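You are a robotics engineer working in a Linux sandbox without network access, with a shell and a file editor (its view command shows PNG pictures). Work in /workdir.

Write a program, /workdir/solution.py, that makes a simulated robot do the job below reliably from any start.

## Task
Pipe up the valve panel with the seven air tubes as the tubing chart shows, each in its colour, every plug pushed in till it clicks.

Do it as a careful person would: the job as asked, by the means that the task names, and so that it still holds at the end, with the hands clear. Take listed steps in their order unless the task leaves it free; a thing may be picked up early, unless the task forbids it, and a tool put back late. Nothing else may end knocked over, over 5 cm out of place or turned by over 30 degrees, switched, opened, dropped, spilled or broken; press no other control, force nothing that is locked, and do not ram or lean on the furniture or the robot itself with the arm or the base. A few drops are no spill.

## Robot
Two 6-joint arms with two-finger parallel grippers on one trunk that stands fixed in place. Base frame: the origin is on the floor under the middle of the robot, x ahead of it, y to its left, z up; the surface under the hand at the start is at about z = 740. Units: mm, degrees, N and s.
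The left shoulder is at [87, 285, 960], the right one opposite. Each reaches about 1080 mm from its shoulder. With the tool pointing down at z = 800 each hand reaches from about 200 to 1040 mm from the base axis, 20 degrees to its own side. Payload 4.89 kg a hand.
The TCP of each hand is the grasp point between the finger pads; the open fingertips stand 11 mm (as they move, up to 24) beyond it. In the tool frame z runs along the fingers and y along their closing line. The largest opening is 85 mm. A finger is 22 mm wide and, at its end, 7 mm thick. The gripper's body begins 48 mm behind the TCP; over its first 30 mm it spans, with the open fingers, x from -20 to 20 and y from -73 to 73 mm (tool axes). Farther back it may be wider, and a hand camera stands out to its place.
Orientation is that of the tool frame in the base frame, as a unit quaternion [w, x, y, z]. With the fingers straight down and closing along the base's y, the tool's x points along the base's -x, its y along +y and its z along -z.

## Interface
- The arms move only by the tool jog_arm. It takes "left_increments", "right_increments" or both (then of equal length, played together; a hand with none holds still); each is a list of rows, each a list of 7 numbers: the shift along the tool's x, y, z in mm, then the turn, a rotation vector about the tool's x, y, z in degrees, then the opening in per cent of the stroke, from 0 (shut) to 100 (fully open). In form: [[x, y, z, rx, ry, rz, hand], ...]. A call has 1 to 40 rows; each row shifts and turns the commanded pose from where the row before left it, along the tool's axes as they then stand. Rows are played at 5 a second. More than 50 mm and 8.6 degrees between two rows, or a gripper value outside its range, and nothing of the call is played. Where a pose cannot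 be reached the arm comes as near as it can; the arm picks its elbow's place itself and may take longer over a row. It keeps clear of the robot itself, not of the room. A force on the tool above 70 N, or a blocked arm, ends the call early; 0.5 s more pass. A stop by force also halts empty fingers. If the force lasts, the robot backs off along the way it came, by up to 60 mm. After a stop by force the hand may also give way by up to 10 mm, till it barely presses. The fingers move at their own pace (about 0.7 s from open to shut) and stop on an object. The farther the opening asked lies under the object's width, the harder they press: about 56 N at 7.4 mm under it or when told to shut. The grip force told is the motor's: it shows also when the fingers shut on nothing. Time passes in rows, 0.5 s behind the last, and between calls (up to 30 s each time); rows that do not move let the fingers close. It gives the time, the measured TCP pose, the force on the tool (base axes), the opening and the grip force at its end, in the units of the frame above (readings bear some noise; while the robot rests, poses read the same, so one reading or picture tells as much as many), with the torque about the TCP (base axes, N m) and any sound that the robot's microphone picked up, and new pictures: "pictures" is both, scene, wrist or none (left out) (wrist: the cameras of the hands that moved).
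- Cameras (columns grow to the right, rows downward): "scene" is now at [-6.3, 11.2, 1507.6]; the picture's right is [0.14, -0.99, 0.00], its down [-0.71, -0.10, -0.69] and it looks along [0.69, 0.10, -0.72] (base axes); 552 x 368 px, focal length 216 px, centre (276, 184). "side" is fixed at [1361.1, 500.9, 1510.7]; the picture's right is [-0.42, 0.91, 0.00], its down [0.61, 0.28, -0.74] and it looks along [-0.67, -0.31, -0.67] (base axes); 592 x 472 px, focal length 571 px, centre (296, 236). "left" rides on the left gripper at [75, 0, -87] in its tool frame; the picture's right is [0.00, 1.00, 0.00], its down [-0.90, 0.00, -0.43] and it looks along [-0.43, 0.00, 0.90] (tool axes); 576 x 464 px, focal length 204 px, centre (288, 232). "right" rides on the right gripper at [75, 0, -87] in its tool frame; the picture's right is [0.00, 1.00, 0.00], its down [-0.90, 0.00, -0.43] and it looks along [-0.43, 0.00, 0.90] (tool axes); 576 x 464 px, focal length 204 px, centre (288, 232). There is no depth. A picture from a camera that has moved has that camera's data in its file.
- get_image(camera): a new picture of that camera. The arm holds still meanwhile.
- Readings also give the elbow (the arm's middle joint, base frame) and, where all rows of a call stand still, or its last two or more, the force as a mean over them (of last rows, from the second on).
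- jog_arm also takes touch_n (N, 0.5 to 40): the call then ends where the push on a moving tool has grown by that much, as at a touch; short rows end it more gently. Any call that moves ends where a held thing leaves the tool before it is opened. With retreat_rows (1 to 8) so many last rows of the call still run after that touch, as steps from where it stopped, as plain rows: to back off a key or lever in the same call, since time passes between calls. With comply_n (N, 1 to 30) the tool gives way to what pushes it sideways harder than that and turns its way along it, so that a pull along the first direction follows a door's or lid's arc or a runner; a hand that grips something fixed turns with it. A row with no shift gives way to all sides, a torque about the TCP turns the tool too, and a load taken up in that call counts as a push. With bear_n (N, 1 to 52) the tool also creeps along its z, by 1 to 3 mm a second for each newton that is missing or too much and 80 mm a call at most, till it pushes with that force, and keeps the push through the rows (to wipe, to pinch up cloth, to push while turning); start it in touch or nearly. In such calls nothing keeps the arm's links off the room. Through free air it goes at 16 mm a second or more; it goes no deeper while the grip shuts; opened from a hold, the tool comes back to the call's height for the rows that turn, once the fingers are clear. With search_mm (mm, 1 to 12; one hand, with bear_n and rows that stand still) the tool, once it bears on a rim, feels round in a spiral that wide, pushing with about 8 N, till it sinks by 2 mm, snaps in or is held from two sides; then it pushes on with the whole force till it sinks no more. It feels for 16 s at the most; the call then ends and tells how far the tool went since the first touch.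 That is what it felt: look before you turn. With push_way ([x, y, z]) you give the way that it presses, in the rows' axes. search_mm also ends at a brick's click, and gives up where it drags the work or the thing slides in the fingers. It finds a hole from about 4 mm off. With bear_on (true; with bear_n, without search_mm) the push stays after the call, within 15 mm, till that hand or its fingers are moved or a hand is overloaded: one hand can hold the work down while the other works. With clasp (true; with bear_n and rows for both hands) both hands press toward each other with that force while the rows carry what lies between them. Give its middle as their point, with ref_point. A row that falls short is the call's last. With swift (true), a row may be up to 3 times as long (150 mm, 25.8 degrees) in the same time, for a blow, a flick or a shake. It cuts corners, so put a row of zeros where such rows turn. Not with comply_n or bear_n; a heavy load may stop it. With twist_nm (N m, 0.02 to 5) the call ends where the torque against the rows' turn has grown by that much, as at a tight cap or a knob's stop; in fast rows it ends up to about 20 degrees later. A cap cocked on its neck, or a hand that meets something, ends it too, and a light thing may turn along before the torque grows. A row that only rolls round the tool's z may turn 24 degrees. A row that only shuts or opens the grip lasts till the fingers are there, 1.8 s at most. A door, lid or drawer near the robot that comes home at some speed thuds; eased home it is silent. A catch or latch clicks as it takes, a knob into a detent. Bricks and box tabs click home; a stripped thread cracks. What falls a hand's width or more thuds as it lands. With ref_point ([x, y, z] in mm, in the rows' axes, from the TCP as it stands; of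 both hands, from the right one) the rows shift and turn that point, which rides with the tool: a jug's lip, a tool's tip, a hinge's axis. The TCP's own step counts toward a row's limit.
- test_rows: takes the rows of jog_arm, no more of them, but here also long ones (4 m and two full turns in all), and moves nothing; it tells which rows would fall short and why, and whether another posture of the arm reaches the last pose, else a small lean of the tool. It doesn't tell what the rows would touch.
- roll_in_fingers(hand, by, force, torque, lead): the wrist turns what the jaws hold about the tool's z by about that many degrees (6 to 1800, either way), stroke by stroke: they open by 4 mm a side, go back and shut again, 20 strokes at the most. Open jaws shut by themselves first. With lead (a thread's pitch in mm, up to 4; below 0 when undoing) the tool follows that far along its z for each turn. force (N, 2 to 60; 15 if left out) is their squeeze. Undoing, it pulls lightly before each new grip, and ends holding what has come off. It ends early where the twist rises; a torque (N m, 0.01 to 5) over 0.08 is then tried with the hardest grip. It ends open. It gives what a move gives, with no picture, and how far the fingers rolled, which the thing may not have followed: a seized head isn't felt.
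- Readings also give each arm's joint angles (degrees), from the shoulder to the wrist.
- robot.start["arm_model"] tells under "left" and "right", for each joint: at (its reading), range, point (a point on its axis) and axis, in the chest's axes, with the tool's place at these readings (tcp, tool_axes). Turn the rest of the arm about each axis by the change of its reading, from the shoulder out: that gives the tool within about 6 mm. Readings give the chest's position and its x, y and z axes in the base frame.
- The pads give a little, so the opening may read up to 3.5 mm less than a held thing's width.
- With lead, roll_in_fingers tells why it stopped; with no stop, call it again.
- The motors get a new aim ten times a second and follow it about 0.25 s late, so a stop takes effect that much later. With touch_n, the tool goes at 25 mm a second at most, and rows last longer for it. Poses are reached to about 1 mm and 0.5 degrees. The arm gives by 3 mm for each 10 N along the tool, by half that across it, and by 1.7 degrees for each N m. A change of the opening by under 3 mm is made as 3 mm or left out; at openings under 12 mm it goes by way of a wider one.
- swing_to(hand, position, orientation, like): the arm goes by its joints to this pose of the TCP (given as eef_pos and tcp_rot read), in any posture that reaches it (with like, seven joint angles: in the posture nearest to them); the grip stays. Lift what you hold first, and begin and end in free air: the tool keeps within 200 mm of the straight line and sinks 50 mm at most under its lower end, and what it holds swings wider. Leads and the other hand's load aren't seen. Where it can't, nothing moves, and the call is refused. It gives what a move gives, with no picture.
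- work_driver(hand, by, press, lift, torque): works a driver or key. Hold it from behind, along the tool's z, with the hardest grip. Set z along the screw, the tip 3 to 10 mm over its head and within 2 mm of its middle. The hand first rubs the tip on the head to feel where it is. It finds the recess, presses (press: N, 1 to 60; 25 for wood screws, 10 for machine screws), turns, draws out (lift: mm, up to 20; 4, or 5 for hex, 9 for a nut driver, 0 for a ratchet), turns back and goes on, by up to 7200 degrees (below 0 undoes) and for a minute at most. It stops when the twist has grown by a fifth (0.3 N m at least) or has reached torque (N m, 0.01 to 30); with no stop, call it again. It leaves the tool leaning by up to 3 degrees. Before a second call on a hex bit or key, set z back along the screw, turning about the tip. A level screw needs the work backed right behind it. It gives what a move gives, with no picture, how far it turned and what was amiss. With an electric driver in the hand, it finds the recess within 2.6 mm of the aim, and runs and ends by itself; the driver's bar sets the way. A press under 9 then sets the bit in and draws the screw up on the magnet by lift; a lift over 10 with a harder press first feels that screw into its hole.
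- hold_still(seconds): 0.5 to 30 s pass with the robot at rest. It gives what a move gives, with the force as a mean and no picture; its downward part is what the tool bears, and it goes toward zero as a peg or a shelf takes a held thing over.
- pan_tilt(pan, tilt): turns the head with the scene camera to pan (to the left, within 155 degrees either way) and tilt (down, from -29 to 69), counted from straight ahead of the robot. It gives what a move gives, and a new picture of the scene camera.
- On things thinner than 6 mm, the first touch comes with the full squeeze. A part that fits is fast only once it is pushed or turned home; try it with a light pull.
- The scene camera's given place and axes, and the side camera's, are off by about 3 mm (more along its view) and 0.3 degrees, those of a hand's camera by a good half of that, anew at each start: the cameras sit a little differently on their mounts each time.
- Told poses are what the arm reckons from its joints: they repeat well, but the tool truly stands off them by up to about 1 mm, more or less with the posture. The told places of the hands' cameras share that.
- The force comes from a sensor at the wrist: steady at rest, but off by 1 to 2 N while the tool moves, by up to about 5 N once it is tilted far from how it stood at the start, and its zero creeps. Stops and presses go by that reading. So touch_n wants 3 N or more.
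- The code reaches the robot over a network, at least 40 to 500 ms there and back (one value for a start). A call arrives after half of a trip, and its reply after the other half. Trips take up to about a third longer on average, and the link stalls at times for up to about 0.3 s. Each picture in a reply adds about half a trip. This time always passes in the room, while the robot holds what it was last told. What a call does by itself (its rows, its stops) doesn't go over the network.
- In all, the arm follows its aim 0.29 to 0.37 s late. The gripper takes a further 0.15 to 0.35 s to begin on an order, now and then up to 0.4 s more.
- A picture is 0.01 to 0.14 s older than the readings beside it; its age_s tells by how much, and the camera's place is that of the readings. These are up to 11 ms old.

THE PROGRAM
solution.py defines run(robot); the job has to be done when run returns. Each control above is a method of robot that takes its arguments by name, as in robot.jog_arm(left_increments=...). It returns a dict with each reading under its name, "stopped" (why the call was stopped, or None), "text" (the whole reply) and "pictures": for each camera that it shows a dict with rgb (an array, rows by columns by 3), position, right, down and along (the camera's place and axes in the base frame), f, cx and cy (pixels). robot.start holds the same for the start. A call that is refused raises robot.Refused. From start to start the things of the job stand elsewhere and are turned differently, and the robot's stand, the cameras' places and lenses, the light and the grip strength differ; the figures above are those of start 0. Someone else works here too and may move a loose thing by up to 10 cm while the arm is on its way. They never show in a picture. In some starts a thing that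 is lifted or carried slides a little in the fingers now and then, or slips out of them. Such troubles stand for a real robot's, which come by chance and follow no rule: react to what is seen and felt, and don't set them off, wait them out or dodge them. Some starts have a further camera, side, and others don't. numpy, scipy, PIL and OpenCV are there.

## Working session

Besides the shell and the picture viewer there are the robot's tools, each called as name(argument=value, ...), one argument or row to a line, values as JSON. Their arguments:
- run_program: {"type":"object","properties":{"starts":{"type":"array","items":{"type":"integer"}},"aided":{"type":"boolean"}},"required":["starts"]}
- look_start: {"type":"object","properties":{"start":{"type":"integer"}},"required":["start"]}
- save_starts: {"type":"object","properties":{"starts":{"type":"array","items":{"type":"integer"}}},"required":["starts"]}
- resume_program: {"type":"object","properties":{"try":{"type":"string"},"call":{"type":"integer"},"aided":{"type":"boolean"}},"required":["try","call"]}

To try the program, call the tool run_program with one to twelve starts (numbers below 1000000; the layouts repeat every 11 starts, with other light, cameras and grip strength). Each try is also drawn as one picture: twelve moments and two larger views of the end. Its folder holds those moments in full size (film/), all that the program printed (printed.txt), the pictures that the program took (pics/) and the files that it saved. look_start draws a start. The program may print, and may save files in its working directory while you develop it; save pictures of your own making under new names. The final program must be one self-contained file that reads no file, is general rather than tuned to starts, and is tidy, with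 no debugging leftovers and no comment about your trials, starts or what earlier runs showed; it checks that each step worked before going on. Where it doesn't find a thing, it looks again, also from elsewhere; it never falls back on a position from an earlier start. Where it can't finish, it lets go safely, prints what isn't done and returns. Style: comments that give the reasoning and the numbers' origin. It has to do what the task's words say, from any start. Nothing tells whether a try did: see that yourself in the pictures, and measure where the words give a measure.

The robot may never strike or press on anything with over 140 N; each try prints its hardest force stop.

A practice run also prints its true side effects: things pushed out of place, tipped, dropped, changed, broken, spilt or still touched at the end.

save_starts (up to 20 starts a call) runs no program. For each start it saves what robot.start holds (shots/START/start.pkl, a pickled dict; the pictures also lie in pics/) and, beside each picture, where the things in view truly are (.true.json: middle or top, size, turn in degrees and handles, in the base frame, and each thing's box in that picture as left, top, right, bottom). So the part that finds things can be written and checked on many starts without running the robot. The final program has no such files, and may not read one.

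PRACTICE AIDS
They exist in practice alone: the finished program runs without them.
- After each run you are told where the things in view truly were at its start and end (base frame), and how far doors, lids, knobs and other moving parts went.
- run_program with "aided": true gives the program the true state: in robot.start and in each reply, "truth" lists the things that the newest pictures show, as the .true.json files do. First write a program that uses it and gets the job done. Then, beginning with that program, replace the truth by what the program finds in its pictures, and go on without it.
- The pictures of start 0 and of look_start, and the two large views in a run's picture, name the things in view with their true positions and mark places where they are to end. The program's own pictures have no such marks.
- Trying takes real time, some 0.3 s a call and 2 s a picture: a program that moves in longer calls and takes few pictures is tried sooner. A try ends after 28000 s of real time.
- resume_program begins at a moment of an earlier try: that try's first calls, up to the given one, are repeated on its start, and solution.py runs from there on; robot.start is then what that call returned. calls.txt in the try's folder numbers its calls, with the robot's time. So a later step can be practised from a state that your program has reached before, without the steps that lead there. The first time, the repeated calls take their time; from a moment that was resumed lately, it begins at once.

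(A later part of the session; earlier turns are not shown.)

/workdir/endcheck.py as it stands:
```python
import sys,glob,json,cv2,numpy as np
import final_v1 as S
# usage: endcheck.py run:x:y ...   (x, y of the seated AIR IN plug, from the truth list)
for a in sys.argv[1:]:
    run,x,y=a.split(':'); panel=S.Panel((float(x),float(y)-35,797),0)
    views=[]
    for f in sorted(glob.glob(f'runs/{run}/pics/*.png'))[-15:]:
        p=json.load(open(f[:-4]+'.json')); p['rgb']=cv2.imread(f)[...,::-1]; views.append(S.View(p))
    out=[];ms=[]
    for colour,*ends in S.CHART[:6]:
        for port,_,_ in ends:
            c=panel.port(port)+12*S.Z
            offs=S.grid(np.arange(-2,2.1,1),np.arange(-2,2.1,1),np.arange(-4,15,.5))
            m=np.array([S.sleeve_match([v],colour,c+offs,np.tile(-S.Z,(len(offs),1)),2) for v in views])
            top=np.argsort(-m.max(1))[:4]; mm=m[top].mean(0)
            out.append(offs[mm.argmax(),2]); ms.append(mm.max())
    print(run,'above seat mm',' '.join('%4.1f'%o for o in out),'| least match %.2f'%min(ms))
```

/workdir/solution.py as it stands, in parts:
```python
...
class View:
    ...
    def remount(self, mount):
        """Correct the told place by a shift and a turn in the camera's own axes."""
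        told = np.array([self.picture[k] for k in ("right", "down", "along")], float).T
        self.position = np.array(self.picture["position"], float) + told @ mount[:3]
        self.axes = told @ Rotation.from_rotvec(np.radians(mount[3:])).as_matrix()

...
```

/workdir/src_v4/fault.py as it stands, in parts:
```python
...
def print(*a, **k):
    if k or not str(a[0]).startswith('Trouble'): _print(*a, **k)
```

run_program(
  starts=[700001,700002,700003,700004,700005,700006,700007,700008,700009,700010,700011],
)

```text
start 700001: the program ran to its end; ended at 946 s after 308 calls; force stops 0; side effects: none; picture: runs/045_start700001/film.png
truly, at the start (base frame, mm): black air tube middle [753.0, 18.0, 745.0]; black tube plug middle [757.0, 185.0, 746.0], turned 2.0 degrees; black tube plug middle [738.0, -148.0, 746.0], turned 177.0 degrees; blue air tube middle [766.0, 157.0, 744.0]; blue tube plug middle [759.0, 323.0, 746.0], turned 0.0 degrees; blue tube plug middle [765.0, -10.0, 746.0], turned 177.0 degrees; yellow air tube middle [693.0, -336.0, 745.0]; yellow tube plug middle [723.0, -177.0, 746.0], turned -26.0 degrees; yellow tube plug middle [735.0, -491.0, 746.0], turned -145.0 degrees; blue air tube middle [748.0, 80.0, 743.0]; blue tube plug middle [792.0, 241.0, 746.0], turned -43.0 degrees; blue tube plug middle [705.0, -81.0, 746.0], turned -47.0 degrees; yellow air tube middle [761.0, -375.0, 744.0]; yellow tube plug middle [734.0, -211.0, 746.0], turned -160.0 degrees; yellow tube plug middle [785.0, -540.0, 746.0], turned 6.0 degrees; blue air tube middle [690.0, 185.0, 743.0]
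truly, at the end (base frame, mm): black air tube middle [884.0, 13.0, 873.0]; black tube plug middle [862.0, 59.0, 798.0], turned 43.0 degrees; black tube plug middle [838.0, -18.0, 794.0], turned 55.0 degrees; blue air tube middle [908.0, -23.0, 870.0]; blue tube plug middle [908.0, 42.0, 800.0], turned 19.0 degrees; blue tube plug middle [838.0, -53.0, 802.0], turned 100.0 degrees; yellow air tube middle [915.0, -206.0, 841.0]; yellow tube plug middle [908.0, -137.0, 800.0], turned -28.0 degrees; yellow tube plug middle [838.0, -223.0, 802.0], turned 158.0 degrees; blue air tube middle [912.0, -166.0, 863.0]; blue tube plug middle [908.0, -103.0, 800.0], turned -86.0 degrees; blue tube plug middle [838.0, -189.0, 802.0], turned -156.0 degrees; yellow air tube middle [907.0, -205.0, 869.0]; yellow tube plug middle [908.0, -282.0, 800.0], turned 74.0 degrees; yellow tube plug middle [838.0, -155.0, 802.0], turned 157.0 degrees; blue air tube middle [901.0, -167.0, 873.0]
Trouble with the tube for TEAL SHUT: the fingers missed the hanging plug.
Trouble with the tube for 2B: stopped in row 11 (right hand): the held thing left the tool; the commanded pose is now the measured one.
All seven tubes are in; every plug has clicked.

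start 700002: the program ran to its end; ended at 935 s after 281 calls; force stops 0; side effects: none; picture: runs/045_start700002/film.png
truly, at the start (base frame, mm): black air tube middle [776.0, 264.0, 743.0]; black tube plug middle [780.0, 431.0, 746.0], turned -94.0 degrees; black tube plug middle [773.0, 97.0, 746.0], turned -25.0 degrees; blue air tube middle [733.0, 297.0, 743.0]; blue tube plug middle [738.0, 464.0, 746.0], turned -155.0 degrees; blue tube plug middle [728.0, 130.0, 746.0], turned -15.0 degrees; yellow air tube middle [755.0, -222.0, 743.0]; yellow tube plug middle [728.0, -57.0, 746.0], turned 6.0 degrees; yellow tube plug middle [781.0, -387.0, 746.0], turned -174.0 degrees; blue air tube middle [688.0, 327.0, 743.0]; blue tube plug middle [698.0, 494.0, 746.0], turned -157.0 degrees; blue tube plug middle [678.0, 161.0, 746.0], turned -17.0 degrees; yellow air tube middle [761.0, -162.0, 744.0]; yellow tube plug middle [759.0, 5.0, 746.0], turned 1.0 degrees; yellow tube plug middle [733.0, -324.0, 746.0], turned 162.0 degrees; blue air tube middle [644.0, 261.0, 743.0]
truly, at the end (base frame, mm): black air tube middle [889.0, 159.0, 868.0]; black tube plug middle [862.0, 209.0, 798.0], turned -106.0 degrees; black tube plug middle [838.0, 131.0, 794.0], turned -156.0 degrees; blue air tube middle [897.0, -20.0, 877.0]; blue tube plug middle [838.0, 29.0, 802.0], turned -32.0 degrees; blue tube plug middle [908.0, -98.0, 800.0], turned -96.0 degrees; yellow air tube middle [898.0, 83.0, 872.0]; yellow tube plug middle [908.0, 157.0, 800.0], turned -88.0 degrees; yellow tube plug middle [838.0, 63.0, 802.0], turned -157.0 degrees; blue air tube middle [906.0, 130.0, 873.0]; blue tube plug middle [838.0, 96.0, 802.0],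 turned 25.0 degrees; blue tube plug middle [908.0, 192.0, 800.0], turned 95.0 degrees; yellow air tube middle [915.0, -57.0, 841.0]; yellow tube plug middle [908.0, 13.0, 800.0], turned -48.0 degrees; yellow tube plug middle [838.0, -73.0, 802.0], turned 171.0 degrees; blue air tube middle [910.0, -16.0, 866.0]
All seven tubes are in; every plug has clicked.

start 700003: the program ran to its end; ended at 848 s after 280 calls; force stops 0; side effects: none; picture: runs/045_start700003/film.png
truly, at the start (base frame, mm): black air tube middle [703.0, 164.0, 744.0]; black tube plug middle [664.0, 325.0, 747.0], turned -68.0 degrees; black tube plug middle [721.0, -2.0, 746.0], turned 2.0 degrees; blue air tube middle [685.0, 245.0, 743.0]; blue tube plug middle [699.0, 411.0, 746.0], turned -8.0 degrees; blue tube plug middle [674.0, 78.0, 746.0], turned -27.0 degrees; yellow air tube middle [675.0, -238.0, 743.0]; yellow tube plug middle [685.0, -72.0, 746.0], turned -22.0 degrees; yellow tube plug middle [664.0, -405.0, 746.0], turned -167.0 degrees; blue air tube middle [637.0, 234.0, 743.0]; blue tube plug middle [637.0, 401.0, 746.0], turned -153.0 degrees; blue tube plug middle [638.0, 67.0, 746.0], turned -14.0 degrees; yellow air tube middle [633.0, -224.0, 743.0]; yellow tube plug middle [634.0, -57.0, 746.0], turned -19.0 degrees; yellow tube plug middle [632.0, -391.0, 746.0], turned -164.0 degrees; blue air tube middle [594.0, 210.0, 743.0]
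truly, at the end (base frame, mm): black air tube middle [838.0, 109.0, 870.0]; black tube plug middle [812.0, 159.0, 798.0], turned -108.0 degrees; black tube plug middle [788.0, 81.0, 794.0], turned -153.0 degrees; blue air tube middle [855.0, 79.0, 874.0]; blue tube plug middle [858.0, 142.0, 800.0], turned -83.0 degrees; blue tube plug middle [788.0, 47.0, 802.0], turned -155.0 degrees; yellow air tube middle [848.0, 32.0, 871.0]; yellow tube plug middle [858.0, 107.0, 800.0], turned -88.0 degrees; yellow tube plug middle [788.0, 13.0, 802.0], turned -157.0 degrees; blue air tube middle [846.0, -70.0, 878.0]; blue tube plug middle [788.0, -21.0, 802.0], turned -33.0 degrees; blue tube plug middle [858.0, -148.0, 800.0], turned -97.0 degrees; yellow air tube middle [853.0, -109.0, 873.0]; yellow tube plug middle [788.0, -55.0, 802.0], turned -26.0 degrees; yellow tube plug middle [858.0, -182.0, 800.0], turned -99.0 degrees; blue air tube middle [860.0, -65.0, 868.0]
All seven tubes are in; every plug has clicked.

start 700004: the program ran to its end; ended at 834 s after 281 calls; force stops 0; side effects: none; picture: runs/045_start700004/film.png
truly, at the start (base frame, mm): black air tube middle [700.0, 105.0, 743.0]; black tube plug middle [689.0, 271.0, 746.0], turned -107.0 degrees; black tube plug middle [712.0, -62.0, 746.0], turned -33.0 degrees; blue air tube middle [720.0, 196.0, 743.0]; blue tube plug middle [730.0, 363.0, 746.0], turned 152.0 degrees; blue tube plug middle [719.0, 29.0, 746.0], turned 9.0 degrees; yellow air tube middle [671.0, -203.0, 743.0]; yellow tube plug middle [677.0, -36.0, 746.0], turned -21.0 degrees; yellow tube plug middle [664.0, -370.0, 746.0], turned -166.0 degrees; blue air tube middle [657.0, 278.0,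 743.0]; blue tube plug middle [683.0, 443.0, 746.0], turned -163.0 degrees; blue tube plug middle [638.0, 112.0, 746.0], turned -23.0 degrees; yellow air tube middle [710.0, -300.0, 743.0]; yellow tube plug middle [689.0, -135.0, 746.0], turned -11.0 degrees; yellow tube plug middle [731.0, -466.0, 746.0], turned -157.0 degrees; blue air tube middle [617.0, 205.0, 743.0]
truly, at the end (base frame, mm): black air tube middle [833.0, 113.0, 874.0]; black tube plug middle [812.0, 159.0, 798.0], turned -105.0 degrees; black tube plug middle [788.0, 82.0, 794.0], turned -151.0 degrees; blue air tube middle [847.0, -69.0, 877.0]; blue tube plug middle [788.0, -21.0, 802.0], turned -32.0 degrees; blue tube plug middle [858.0, -148.0, 800.0], turned -96.0 degrees; yellow air tube middle [854.0, -108.0, 873.0]; yellow tube plug middle [788.0, -55.0, 802.0], turned -27.0 degrees; yellow tube plug middle [858.0, -182.0, 800.0], turned -100.0 degrees; blue air tube middle [856.0, 78.0, 873.0]; blue tube plug middle [858.0, 142.0, 800.0], turned -81.0 degrees; blue tube plug middle [788.0, 47.0, 802.0], turned -156.0 degrees; yellow air tube middle [852.0, 35.0, 870.0]; yellow tube plug middle [788.0, 13.0, 802.0], turned 22.0 degrees; yellow tube plug middle [858.0, 108.0, 800.0], turned 88.0 degrees; blue air tube middle [860.0, -63.0, 868.0]
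All seven tubes are in; every plug has clicked.

start 700005: the program ran to its end; ended at 901 s after 298 calls; force stops 0; side effects: none; picture: runs/045_start700005/film.png
truly, at the start (base frame, mm): black air tube middle [752.0, 309.0, 743.0]; black tube plug middle [750.0, 476.0, 746.0], turned -33.0 degrees; black tube plug middle [774.0, 144.0, 746.0], turned -93.0 degrees; blue air tube middle [721.0, 223.0, 747.0]; blue tube plug middle [814.0, 358.0, 746.0], turned 137.0 degrees; blue tube plug middle [680.0, 65.0, 746.0], turned -4.0 degrees; yellow air tube middle [756.0, -201.0, 745.0]; yellow tube plug middle [736.0, -35.0, 746.0], turned -18.0 degrees; yellow tube plug middle [757.0, -366.0, 746.0], turned -170.0 degrees; blue air tube middle [712.0, 219.0, 743.0]; blue tube plug middle [690.0, 384.0, 746.0], turned -60.0 degrees; blue tube plug middle [741.0, 54.0, 746.0], turned -16.0 degrees; yellow air tube middle [732.0, -193.0, 743.0]; yellow tube plug middle [778.0, -34.0, 746.0], turned -12.0 degrees; yellow tube plug middle [696.0, -355.0, 746.0], turned -176.0 degrees; blue air tube middle [658.0, 340.0, 743.0]
truly, at the end (base frame, mm): black air tube middle [890.0, 160.0, 867.0]; black tube plug middle [862.0, 209.0, 798.0], turned -104.0 degrees; black tube plug middle [838.0, 131.0, 794.0], turned -154.0 degrees; blue air tube middle [891.0, -16.0, 877.0]; blue tube plug middle [838.0, 29.0, 802.0], turned -75.0 degrees; blue tube plug middle [908.0, -98.0, 800.0], turned -55.0 degrees; yellow air tube middle [900.0, 82.0, 869.0]; yellow tube plug middle [908.0, 158.0, 800.0], turned -88.0 degrees; yellow tube plug middle [838.0, 63.0, 802.0], turned -157.0 degrees; blue air tube middle [911.0, -12.0,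 868.0]; blue tube plug middle [908.0, 47.0, 800.0], turned -80.0 degrees; blue tube plug middle [838.0, -40.0, 802.0], turned -155.0 degrees; yellow air tube middle [903.0, -59.0, 874.0]; yellow tube plug middle [838.0, -5.0, 802.0], turned -30.0 degrees; yellow tube plug middle [908.0, -132.0, 800.0], turned -102.0 degrees; blue air tube middle [908.0, 128.0, 871.0]
Trouble with the tube for AIR OUT: stopped in row 5 (left hand): the held thing left the tool; the commanded pose is now the measured one.
All seven tubes are in; every plug has clicked.

start 700006: the program ran to its end; ended at 826 s after 282 calls; force stops 0; side effects: none; picture: runs/045_start700006/film.png
truly, at the start (base frame, mm): black air tube middle [748.0, 372.0, 743.0]; black tube plug middle [746.0, 539.0, 746.0], turned -92.0 degrees; black tube plug middle [750.0, 205.0, 746.0], turned -24.0 degrees; blue air tube middle [775.0, 259.0, 743.0]; blue tube plug middle [786.0, 426.0, 746.0], turned -61.0 degrees; blue tube plug middle [769.0, 93.0, 746.0], turned -12.0 degrees; yellow air tube middle [732.0, -155.0, 743.0]; yellow tube plug middle [745.0, 11.0, 746.0], turned -23.0 degrees; yellow tube plug middle [719.0, -322.0, 746.0], turned -168.0 degrees; blue air tube middle [699.0, 362.0, 743.0]; blue tube plug middle [712.0, 528.0, 746.0], turned -158.0 degrees; blue tube plug middle [687.0, 195.0, 746.0], turned -18.0 degrees; yellow air tube middle [690.0, -117.0, 743.0]; yellow tube plug middle [698.0, 50.0, 746.0], turned -21.0 degrees; yellow tube plug middle [681.0, -284.0, 746.0], turned -167.0 degrees; blue air tube middle [654.0, 340.0, 743.0]
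truly, at the end (base frame, mm): black air tube middle [886.0, 210.0, 871.0]; black tube plug middle [838.0, 181.0, 794.0], turned 34.0 degrees; black tube plug middle [862.0, 259.0, 798.0], turned 70.0 degrees; blue air tube middle [906.0, 177.0, 872.0]; blue tube plug middle [908.0, 242.0, 800.0], turned -84.0 degrees; blue tube plug middle [838.0, 146.0, 802.0], turned -156.0 degrees; yellow air tube middle [897.0, 134.0, 874.0]; yellow tube plug middle [908.0, 207.0, 800.0], turned -91.0 degrees; yellow tube plug middle [838.0, 113.0, 802.0], turned -156.0 degrees; blue air tube middle [910.0, 40.0, 870.0]; blue tube plug middle [838.0, 11.0, 802.0], turned 31.0 degrees; blue tube plug middle [908.0, 97.0, 800.0], turned 97.0 degrees; yellow air tube middle [915.0, -7.0, 842.0]; yellow tube plug middle [908.0, 63.0, 800.0], turned -89.0 degrees; yellow tube plug middle [838.0, -23.0, 802.0], turned -148.0 degrees; blue air tube middle [896.0, 31.0, 877.0]
All seven tubes are in; every plug has clicked.

start 700007: the program ran to its end; ended at 912 s after 294 calls; force stops 0; side effects: none; picture: runs/045_start700007/film.png
truly, at the start (base frame, mm): black air tube middle [722.0, 300.0, 743.0]; black tube plug middle [713.0, 467.0, 746.0], turned 160.0 degrees; black tube plug middle [724.0, 133.0, 746.0], turned -57.0 degrees; blue air tube middle [711.0, 390.0, 746.0]; blue tube plug middle [785.0, 539.0, 746.0], turned 154.0 degrees; blue tube plug middle [654.0, 233.0, 746.0], turned -16.0 degrees; yellow air tube middle [703.0, -27.0, 743.0]; yellow tube plug middle [676.0, 138.0, 747.0], turned -175.0 degrees; yellow tube plug middle [731.0, -191.0, 746.0], turned 10.0 degrees; blue air tube middle [681.0, 399.0, 744.0]; blue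 tube plug middle [647.0, 563.0, 746.0], turned 3.0 degrees; blue tube plug middle [726.0, 239.0, 750.0], turned -57.0 degrees; yellow air tube middle [692.0, -207.0, 743.0]; yellow tube plug middle [720.0, -42.0, 746.0], turned -101.0 degrees; yellow tube plug middle [665.0, -371.0, 746.0], turned -162.0 degrees; blue air tube middle [707.0, 235.0, 747.0]
truly, at the end (base frame, mm): black air tube middle [835.0, 210.0, 871.0]; black tube plug middle [812.0, 259.0, 798.0], turned -108.0 degrees; black tube plug middle [788.0, 182.0, 794.0], turned -152.0 degrees; blue air tube middle [862.0, 35.0, 865.0]; blue tube plug middle [788.0, 11.0, 802.0], turned -10.0 degrees; blue tube plug middle [858.0, 97.0, 800.0], turned 132.0 degrees; yellow air tube middle [854.0, 150.0, 875.0]; yellow tube plug middle [858.0, 208.0, 800.0], turned -102.0 degrees; yellow tube plug middle [788.0, 113.0, 802.0], turned -136.0 degrees; blue air tube middle [846.0, 31.0, 877.0]; blue tube plug middle [788.0, 79.0, 802.0], turned -30.0 degrees; blue tube plug middle [858.0, -48.0, 800.0], turned -99.0 degrees; yellow air tube middle [855.0, -8.0, 873.0]; yellow tube plug middle [788.0, 45.0, 802.0], turned -27.0 degrees; blue air tube middle [853.0, 184.0, 877.0]; blue tube plug middle [788.0, 147.0, 802.0], turned 90.0 degrees
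All seven tubes are in; every plug has clicked.

start 700008: the program ran to its end; ended at 879 s after 290 calls; force stops 0; side effects: none; picture: runs/045_start700008/film.png
truly, at the start (base frame, mm): black air tube middle [673.0, 137.0, 743.0]; black tube plug middle [673.0, 304.0, 746.0], turned -93.0 degrees; black tube plug middle [673.0, -30.0, 746.0], turned -24.0 degrees; blue air tube middle [640.0, 191.0, 743.0]; blue tube plug middle [648.0, 358.0, 746.0], turned -156.0 degrees; blue tube plug middle [632.0, 24.0, 746.0], turned -16.0 degrees; yellow air tube middle [674.0, -300.0, 743.0]; yellow tube plug middle [631.0, -139.0, 746.0], turned 5.0 degrees; yellow tube plug middle [723.0, -460.0, 746.0], turned -155.0 degrees; blue air tube middle [587.0, 164.0, 743.0]; blue tube plug middle [590.0, 331.0, 746.0], turned -154.0 degrees; blue tube plug middle [584.0, -3.0, 746.0], turned -15.0 degrees; yellow air tube middle [595.0, -214.0, 743.0]; yellow tube plug middle [626.0, -50.0, 746.0], turned -24.0 degrees; yellow tube plug middle [564.0, -378.0, 746.0], turned -179.0 degrees; blue air tube middle [553.0, 196.0, 743.0]
truly, at the end (base frame, mm): black air tube middle [787.0, 60.0, 870.0]; black tube plug middle [762.0, 109.0, 798.0], turned -107.0 degrees; black tube plug middle [738.0, 32.0, 794.0], turned -153.0 degrees; blue air tube middle [811.0, -114.0, 866.0]; blue tube plug middle [808.0, -53.0, 800.0], turned -81.0 degrees; blue tube plug middle [738.0, -139.0, 802.0], turned -154.0 degrees; yellow air tube middle [803.0, -17.0, 868.0]; yellow tube plug middle [738.0, -37.0, 802.0], turned 20.0 degrees; yellow tube plug middle [808.0, 58.0, 800.0], turned 87.0 degrees; blue air tube middle [805.0, 28.0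, 874.0]; blue tube plug middle [808.0, 92.0, 800.0], turned -83.0 degrees; blue tube plug middle [738.0, -3.0, 802.0], turned -156.0 degrees; yellow air tube middle [815.0, -157.0, 843.0]; yellow tube plug middle [808.0, -87.0, 800.0], turned -88.0 degrees; yellow tube plug middle [738.0, -173.0, 802.0], turned -147.0 degrees; blue air tube middle [797.0, -119.0, 876.0]
All seven tubes are in; every plug has clicked.

start 700009: the program ran to its end; ended at 818 s after 282 calls; force stops 0; side effects: none; picture: runs/045_start700009/film.png
truly, at the start (base frame, mm): black air tube middle [670.0, 137.0, 743.0]; black tube plug middle [669.0, 304.0, 746.0], turned -150.0 degrees; black tube plug middle [671.0, -30.0, 746.0], turned -149.0 degrees; blue air tube middle [617.0, 90.0, 743.0]; blue tube plug middle [612.0, 257.0, 746.0], turned -151.0 degrees; blue tube plug middle [624.0, -77.0, 746.0], turned -12.0 degrees; yellow air tube middle [675.0, -348.0, 743.0]; yellow tube plug middle [666.0, -181.0, 746.0], turned -5.0 degrees; yellow tube plug middle [682.0, -514.0, 746.0], turned -151.0 degrees; blue air tube middle [660.0, 200.0, 743.0]; blue tube plug middle [657.0, 367.0, 746.0], turned -165.0 degrees; blue tube plug middle [656.0, 33.0, 746.0], turned -7.0 degrees; yellow air tube middle [627.0, -245.0, 743.0]; yellow tube plug middle [584.0, -84.0, 746.0], turned 4.0 degrees; yellow tube plug middle [665.0, -408.0, 746.0], turned -127.0 degrees; blue air tube middle [559.0, 168.0, 743.0]
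truly, at the end (base frame, mm): black air tube middle [785.0, 9.0, 871.0]; black tube plug middle [762.0, 59.0, 798.0], turned -107.0 degrees; black tube plug middle [738.0, -18.0, 794.0], turned -152.0 degrees; blue air tube middle [810.0, -162.0, 869.0]; blue tube plug middle [808.0, -103.0, 800.0], turned -81.0 degrees; blue tube plug middle [738.0, -189.0, 802.0], turned -152.0 degrees; yellow air tube middle [798.0, -67.0, 873.0]; yellow tube plug middle [808.0, 8.0, 800.0], turned -89.0 degrees; yellow tube plug middle [738.0, -88.0, 802.0], turned -158.0 degrees; blue air tube middle [806.0, -21.0, 873.0]; blue tube plug middle [808.0, 42.0, 800.0], turned -81.0 degrees; blue tube plug middle [738.0, -53.0, 802.0], turned -155.0 degrees; yellow air tube middle [797.0, -197.0, 872.0]; yellow tube plug middle [738.0, -155.0, 802.0], turned -22.0 degrees; yellow tube plug middle [808.0, -282.0, 800.0], turned -97.0 degrees; blue air tube middle [797.0, -170.0, 877.0]
All seven tubes are in; every plug has clicked.

start 700010: the program ran to its end; ended at 933 s after 329 calls; force stops 0; side effects: none; picture: runs/045_start700010/film.png
truly, at the start (base frame, mm): black air tube middle [719.0, 320.0, 743.0]; black tube plug middle [740.0, 485.0, 746.0], turned -100.0 degrees; black tube plug middle [699.0, 154.0, 746.0], turned -31.0 degrees; blue air tube middle [678.0, 369.0, 743.0]; blue tube plug middle [689.0, 536.0, 746.0], turned -157.0 degrees; blue tube plug middle [667.0, 202.0, 746.0], turned -18.0 degrees; yellow air tube middle [706.0, -190.0, 743.0]; yellow tube plug middle [678.0, -25.0, 746.0], turned -3.0 degrees; yellow tube plug middle [734.0, -354.0, 746.0], turned -159.0 degrees; blue air tube middle [618.0,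 262.0, 743.0]; blue tube plug middle [622.0, 429.0, 746.0], turned 171.0 degrees; blue tube plug middle [607.0, 96.0, 746.0], turned 166.0 degrees; yellow air tube middle [649.0, -21.0, 743.0]; yellow tube plug middle [661.0, 145.0, 746.0], turned -116.0 degrees; yellow tube plug middle [635.0, -188.0, 746.0], turned -172.0 degrees; blue air tube middle [601.0, 321.0, 743.0]
truly, at the end (base frame, mm): black air tube middle [837.0, 204.0, 866.0]; black tube plug middle [812.0, 258.0, 798.0], turned -107.0 degrees; black tube plug middle [788.0, 182.0, 794.0], turned -114.0 degrees; blue air tube middle [858.0, 177.0, 871.0]; blue tube plug middle [858.0, 242.0, 800.0], turned -80.0 degrees; blue tube plug middle [788.0, 146.0, 802.0], turned -158.0 degrees; yellow air tube middle [854.0, -8.0, 872.0]; yellow tube plug middle [788.0, 45.0, 802.0], turned -27.0 degrees; yellow tube plug middle [858.0, -82.0, 800.0], turned -102.0 degrees; blue air tube middle [847.0, 30.0, 877.0]; blue tube plug middle [788.0, 79.0, 802.0], turned -33.0 degrees; blue tube plug middle [858.0, -48.0, 800.0], turned -99.0 degrees; yellow air tube middle [864.0, -8.0, 841.0]; yellow tube plug middle [858.0, 63.0, 800.0], turned -89.0 degrees; yellow tube plug middle [788.0, -23.0, 802.0], turned -147.0 degrees; blue air tube middle [860.0, 38.0, 868.0]
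Trouble with the tube for AIR OUT: the plug slipped from the right hand.
All seven tubes are in; every plug has clicked.

start 700011: the program ran to its end; ended at 845 s after 278 calls; force stops 0; side effects: none; picture: runs/045_start700011/film.png
truly, at the start (base frame, mm): black air tube middle [629.0, 116.0, 743.0]; black tube plug middle [639.0, 283.0, 746.0], turned -96.0 degrees; black tube plug middle [620.0, -50.0, 746.0], turned -27.0 degrees; blue air tube middle [676.0, 168.0, 743.0]; blue tube plug middle [687.0, 335.0, 746.0], turned -157.0 degrees; blue tube plug middle [665.0, 2.0, 746.0], turned -17.0 degrees; yellow air tube middle [661.0, -279.0, 743.0]; yellow tube plug middle [672.0, -113.0, 746.0], turned -8.0 degrees; yellow tube plug middle [655.0, -446.0, 746.0], turned -179.0 degrees; blue air tube middle [590.0, 189.0, 743.0]; blue tube plug middle [584.0, 356.0, 746.0], turned -151.0 degrees; blue tube plug middle [597.0, 22.0, 746.0], turned -11.0 degrees; yellow air tube middle [646.0, -219.0, 743.0]; yellow tube plug middle [649.0, -53.0, 746.0], turned -8.0 degrees; yellow tube plug middle [625.0, -385.0, 746.0], turned -82.0 degrees; blue air tube middle [545.0, 132.0, 743.0]
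truly, at the end (base frame, mm): black air tube middle [789.0, 59.0, 869.0]; black tube plug middle [762.0, 109.0, 798.0], turned -108.0 degrees; black tube plug middle [738.0, 31.0, 794.0], turned -152.0 degrees; blue air tube middle [807.0, 28.0, 872.0]; blue tube plug middle [808.0, 92.0, 800.0], turned -84.0 degrees; blue tube plug middle [738.0, -3.0, 802.0], turned -154.0 degrees; yellow air tube middle [800.0, -18.0, 869.0]; yellow tube plug middle [808.0, 57.0, 800.0], turned -88.0 degrees; yellow tube plug middle [738.0, -37.0, 802.0], turned -157.0 degrees; blue air tube middle [797.0, -119.0, 876.0]; blue tube plug middle [738.0, -71.0, 802.0], turned -32.0 degrees; blue tube plug middle [808.0, -198.0, 800.0], turned -96.0 degrees; yellow air tube middle [805.0, -159.0, 872.0]; yellow tube plug middle [738.0, -105.0, 802.0], turned -30.0 degrees; yellow tube plug middle [808.0, -232.0, 800.0], turned -99.0 degrees; blue air tube middle [811.0, -114.0, 867.0]
All seven tubes are in; every plug has clicked.
```

```bash
cd /workdir && md5sum solution.py final_v1.py runs/045_start700011/solution.py && python endcheck.py 045_start700001:838:-18 045_start700002:838:131 045_start700003:788:81 045_start700004:788:82 045_start700005:838:131 045_start700006:838:181 045_start700007:788:182 045_start700008:738:32 045_start700009:738:-18 045_start700010:788:182 045_start700011:738:31
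python - <<'E'
import glob,json,cv2,numpy as np
# one letter per picture: S survey, p close look at a lying plug, h look at a hanging plug or port
for r in ['036_start49','044_start4088','044_start10160','045_start700001','045_start700005','045_start700010','045_start700011']:
    s=''
    for f in sorted(glob.glob(f'runs/{r}/pics/*.json'))[8:]:
        p=json.load(open(f)); z=p['position'][2]; d=p['along'][2]
        s+='S' if z>1040 and d<-.8 else 'p' if abs(d+.9)<.015 and z<960 else '.'
    print(r,s)
ims=[]
for d in sorted(glob.glob('runs/045_start*')):
    im=cv2.imread(sorted(glob.glob(d+'/film/*.png'))[-1]); h,w=im.shape[:2]
    ims.append(cv2.putText(cv2.resize(im[int(h*.1):int(h*.7),int(w*.17):int(w*.83)],(400,242)),d[-6:],(5,20),0,.6,(0,255,255),2))
ims.append(ims[0]*0); cv2.imwrite('v/a.png',np.vstack([np.hstack(ims[i:i+3]) for i in range(0,12,3)]))
E
```

```text
da70a5dc954e0fc8b7f3f3e18644c5eb  solution.py
da70a5dc954e0fc8b7f3f3e18644c5eb  final_v1.py
da70a5dc954e0fc8b7f3f3e18644c5eb  runs/045_start700011/solution.py
045_start700001 above seat mm -0.5 -0.5 -4.0 -4.0 -4.0 -4.0 -1.0  0.0 -2.0 -2.0 -4.0 -4.0 | least match 0.49
045_start700002 above seat mm  2.0  2.0 -1.5 -3.0 -2.0 -2.0  1.0 -1.5  0.5  2.5 -3.0  0.0 | least match 0.49
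045_start700003 above seat mm  1.0  0.5 -1.5 -1.5 -1.5 -1.5  1.0  0.0  0.5  1.0 -0.5 -1.5 | least match 0.83
045_start700004 above seat mm  2.5  4.0  0.5  0.0  0.0  0.0  3.0  3.5 -0.5  2.0 -2.0 -1.0 | least match 0.70
045_start700005 above seat mm -2.5  0.5 -2.0 -1.5 -4.0 -1.0 -0.5  1.0 -2.0 -0.5 -2.5 -3.5 | least match 0.80
045_start700006 above seat mm -1.0 -1.0 -3.5 -4.0 -2.0 -3.0 -1.0  0.0  1.5 -0.5 -3.5 -2.0 | least match 0.65
045_start700007 above seat mm -0.5 -3.5 -2.5 -4.0 -4.0 -4.0 -1.5 -3.0 -2.5 -1.0 -4.0 -4.0 | least match 0.72
045_start700008 above seat mm  0.0  2.5  0.5  1.0  0.5  1.5  2.0  2.0  0.5  0.5 -1.5 -3.0 | least match 0.42
045_start700009 above seat mm  2.0  1.0 -1.0 -0.5 -0.5 -0.5  0.5  1.0  2.5  0.0 -1.5 -2.0 | least match 0.34
045_start700010 above seat mm  0.0  0.0 -2.0 -3.0 -3.0 -2.5  0.0 -1.5  0.5  0.5 -2.5 -2.5 | least match 0.63
045_start700011 above seat mm  2.0 -1.0 -2.5 -1.0 -2.0 -0.5 -1.0 -1.0  1.0  0.0 -2.0 -2.0 | least match 0.53
036_start49 ....SSp................SSp............SSp............SSp............SSp............SSp............SSpSSp............
044_start4088 ....SSp.................SSp............SSp............SSp............SSp............SSp............SSp............
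044_start10160 ....SSp............SSp............SSp............SSp............SSp............SSp.......................SSp............
045_start700001 ....SSp.................SSp............SSp............SSp...................SSp............SSp............SSp............
045_start700005 ....SSp............SSp............SSp............SSp............SSp............SSp............SSp.................
045_start700010 ....SSp............SSp............SSp............SSp............SSSSp............SSp............SSp...............................................
045_start700011 ....SSp............SSp............SSp............SSp............SSp............SSp............SSp............
```

View /workdir/v/a.png

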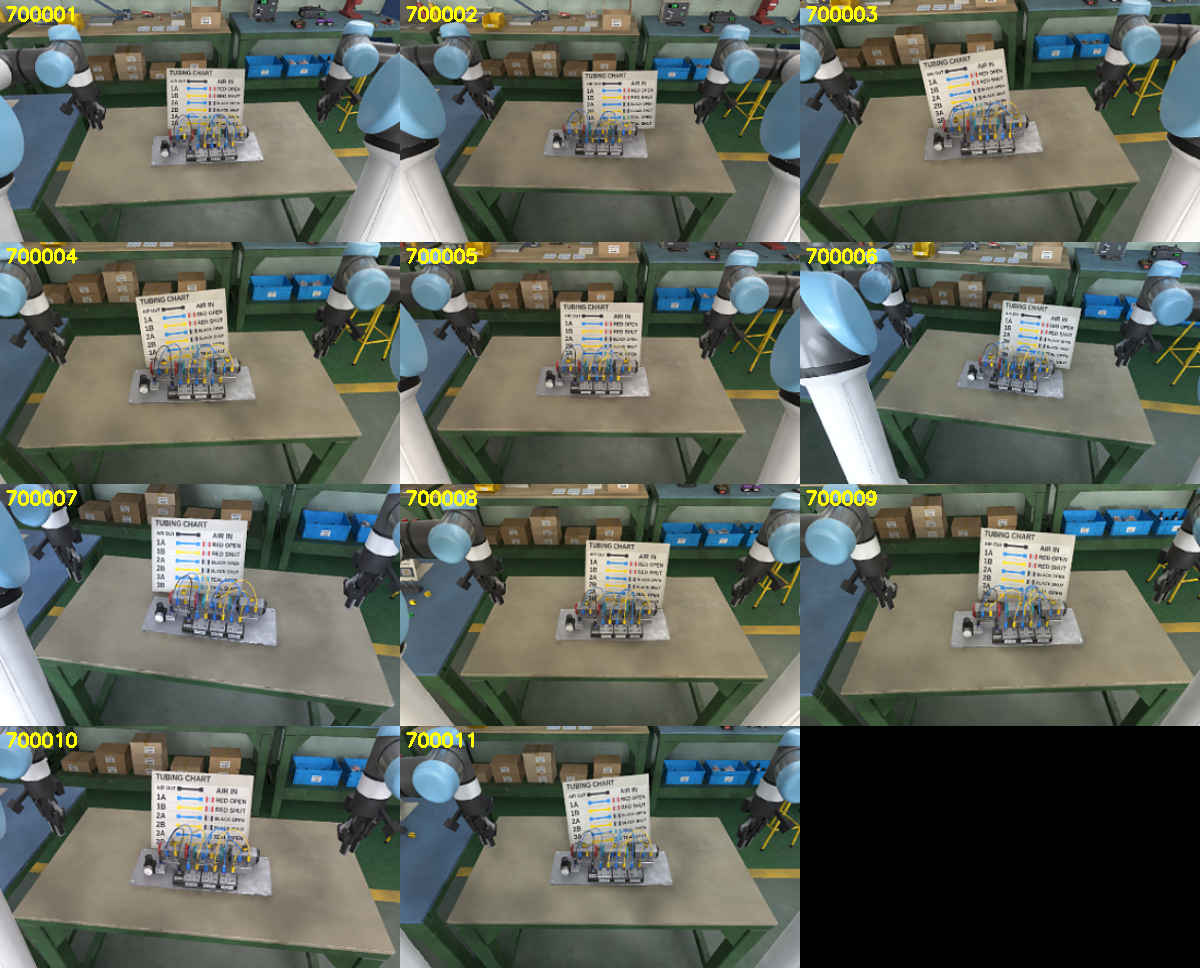

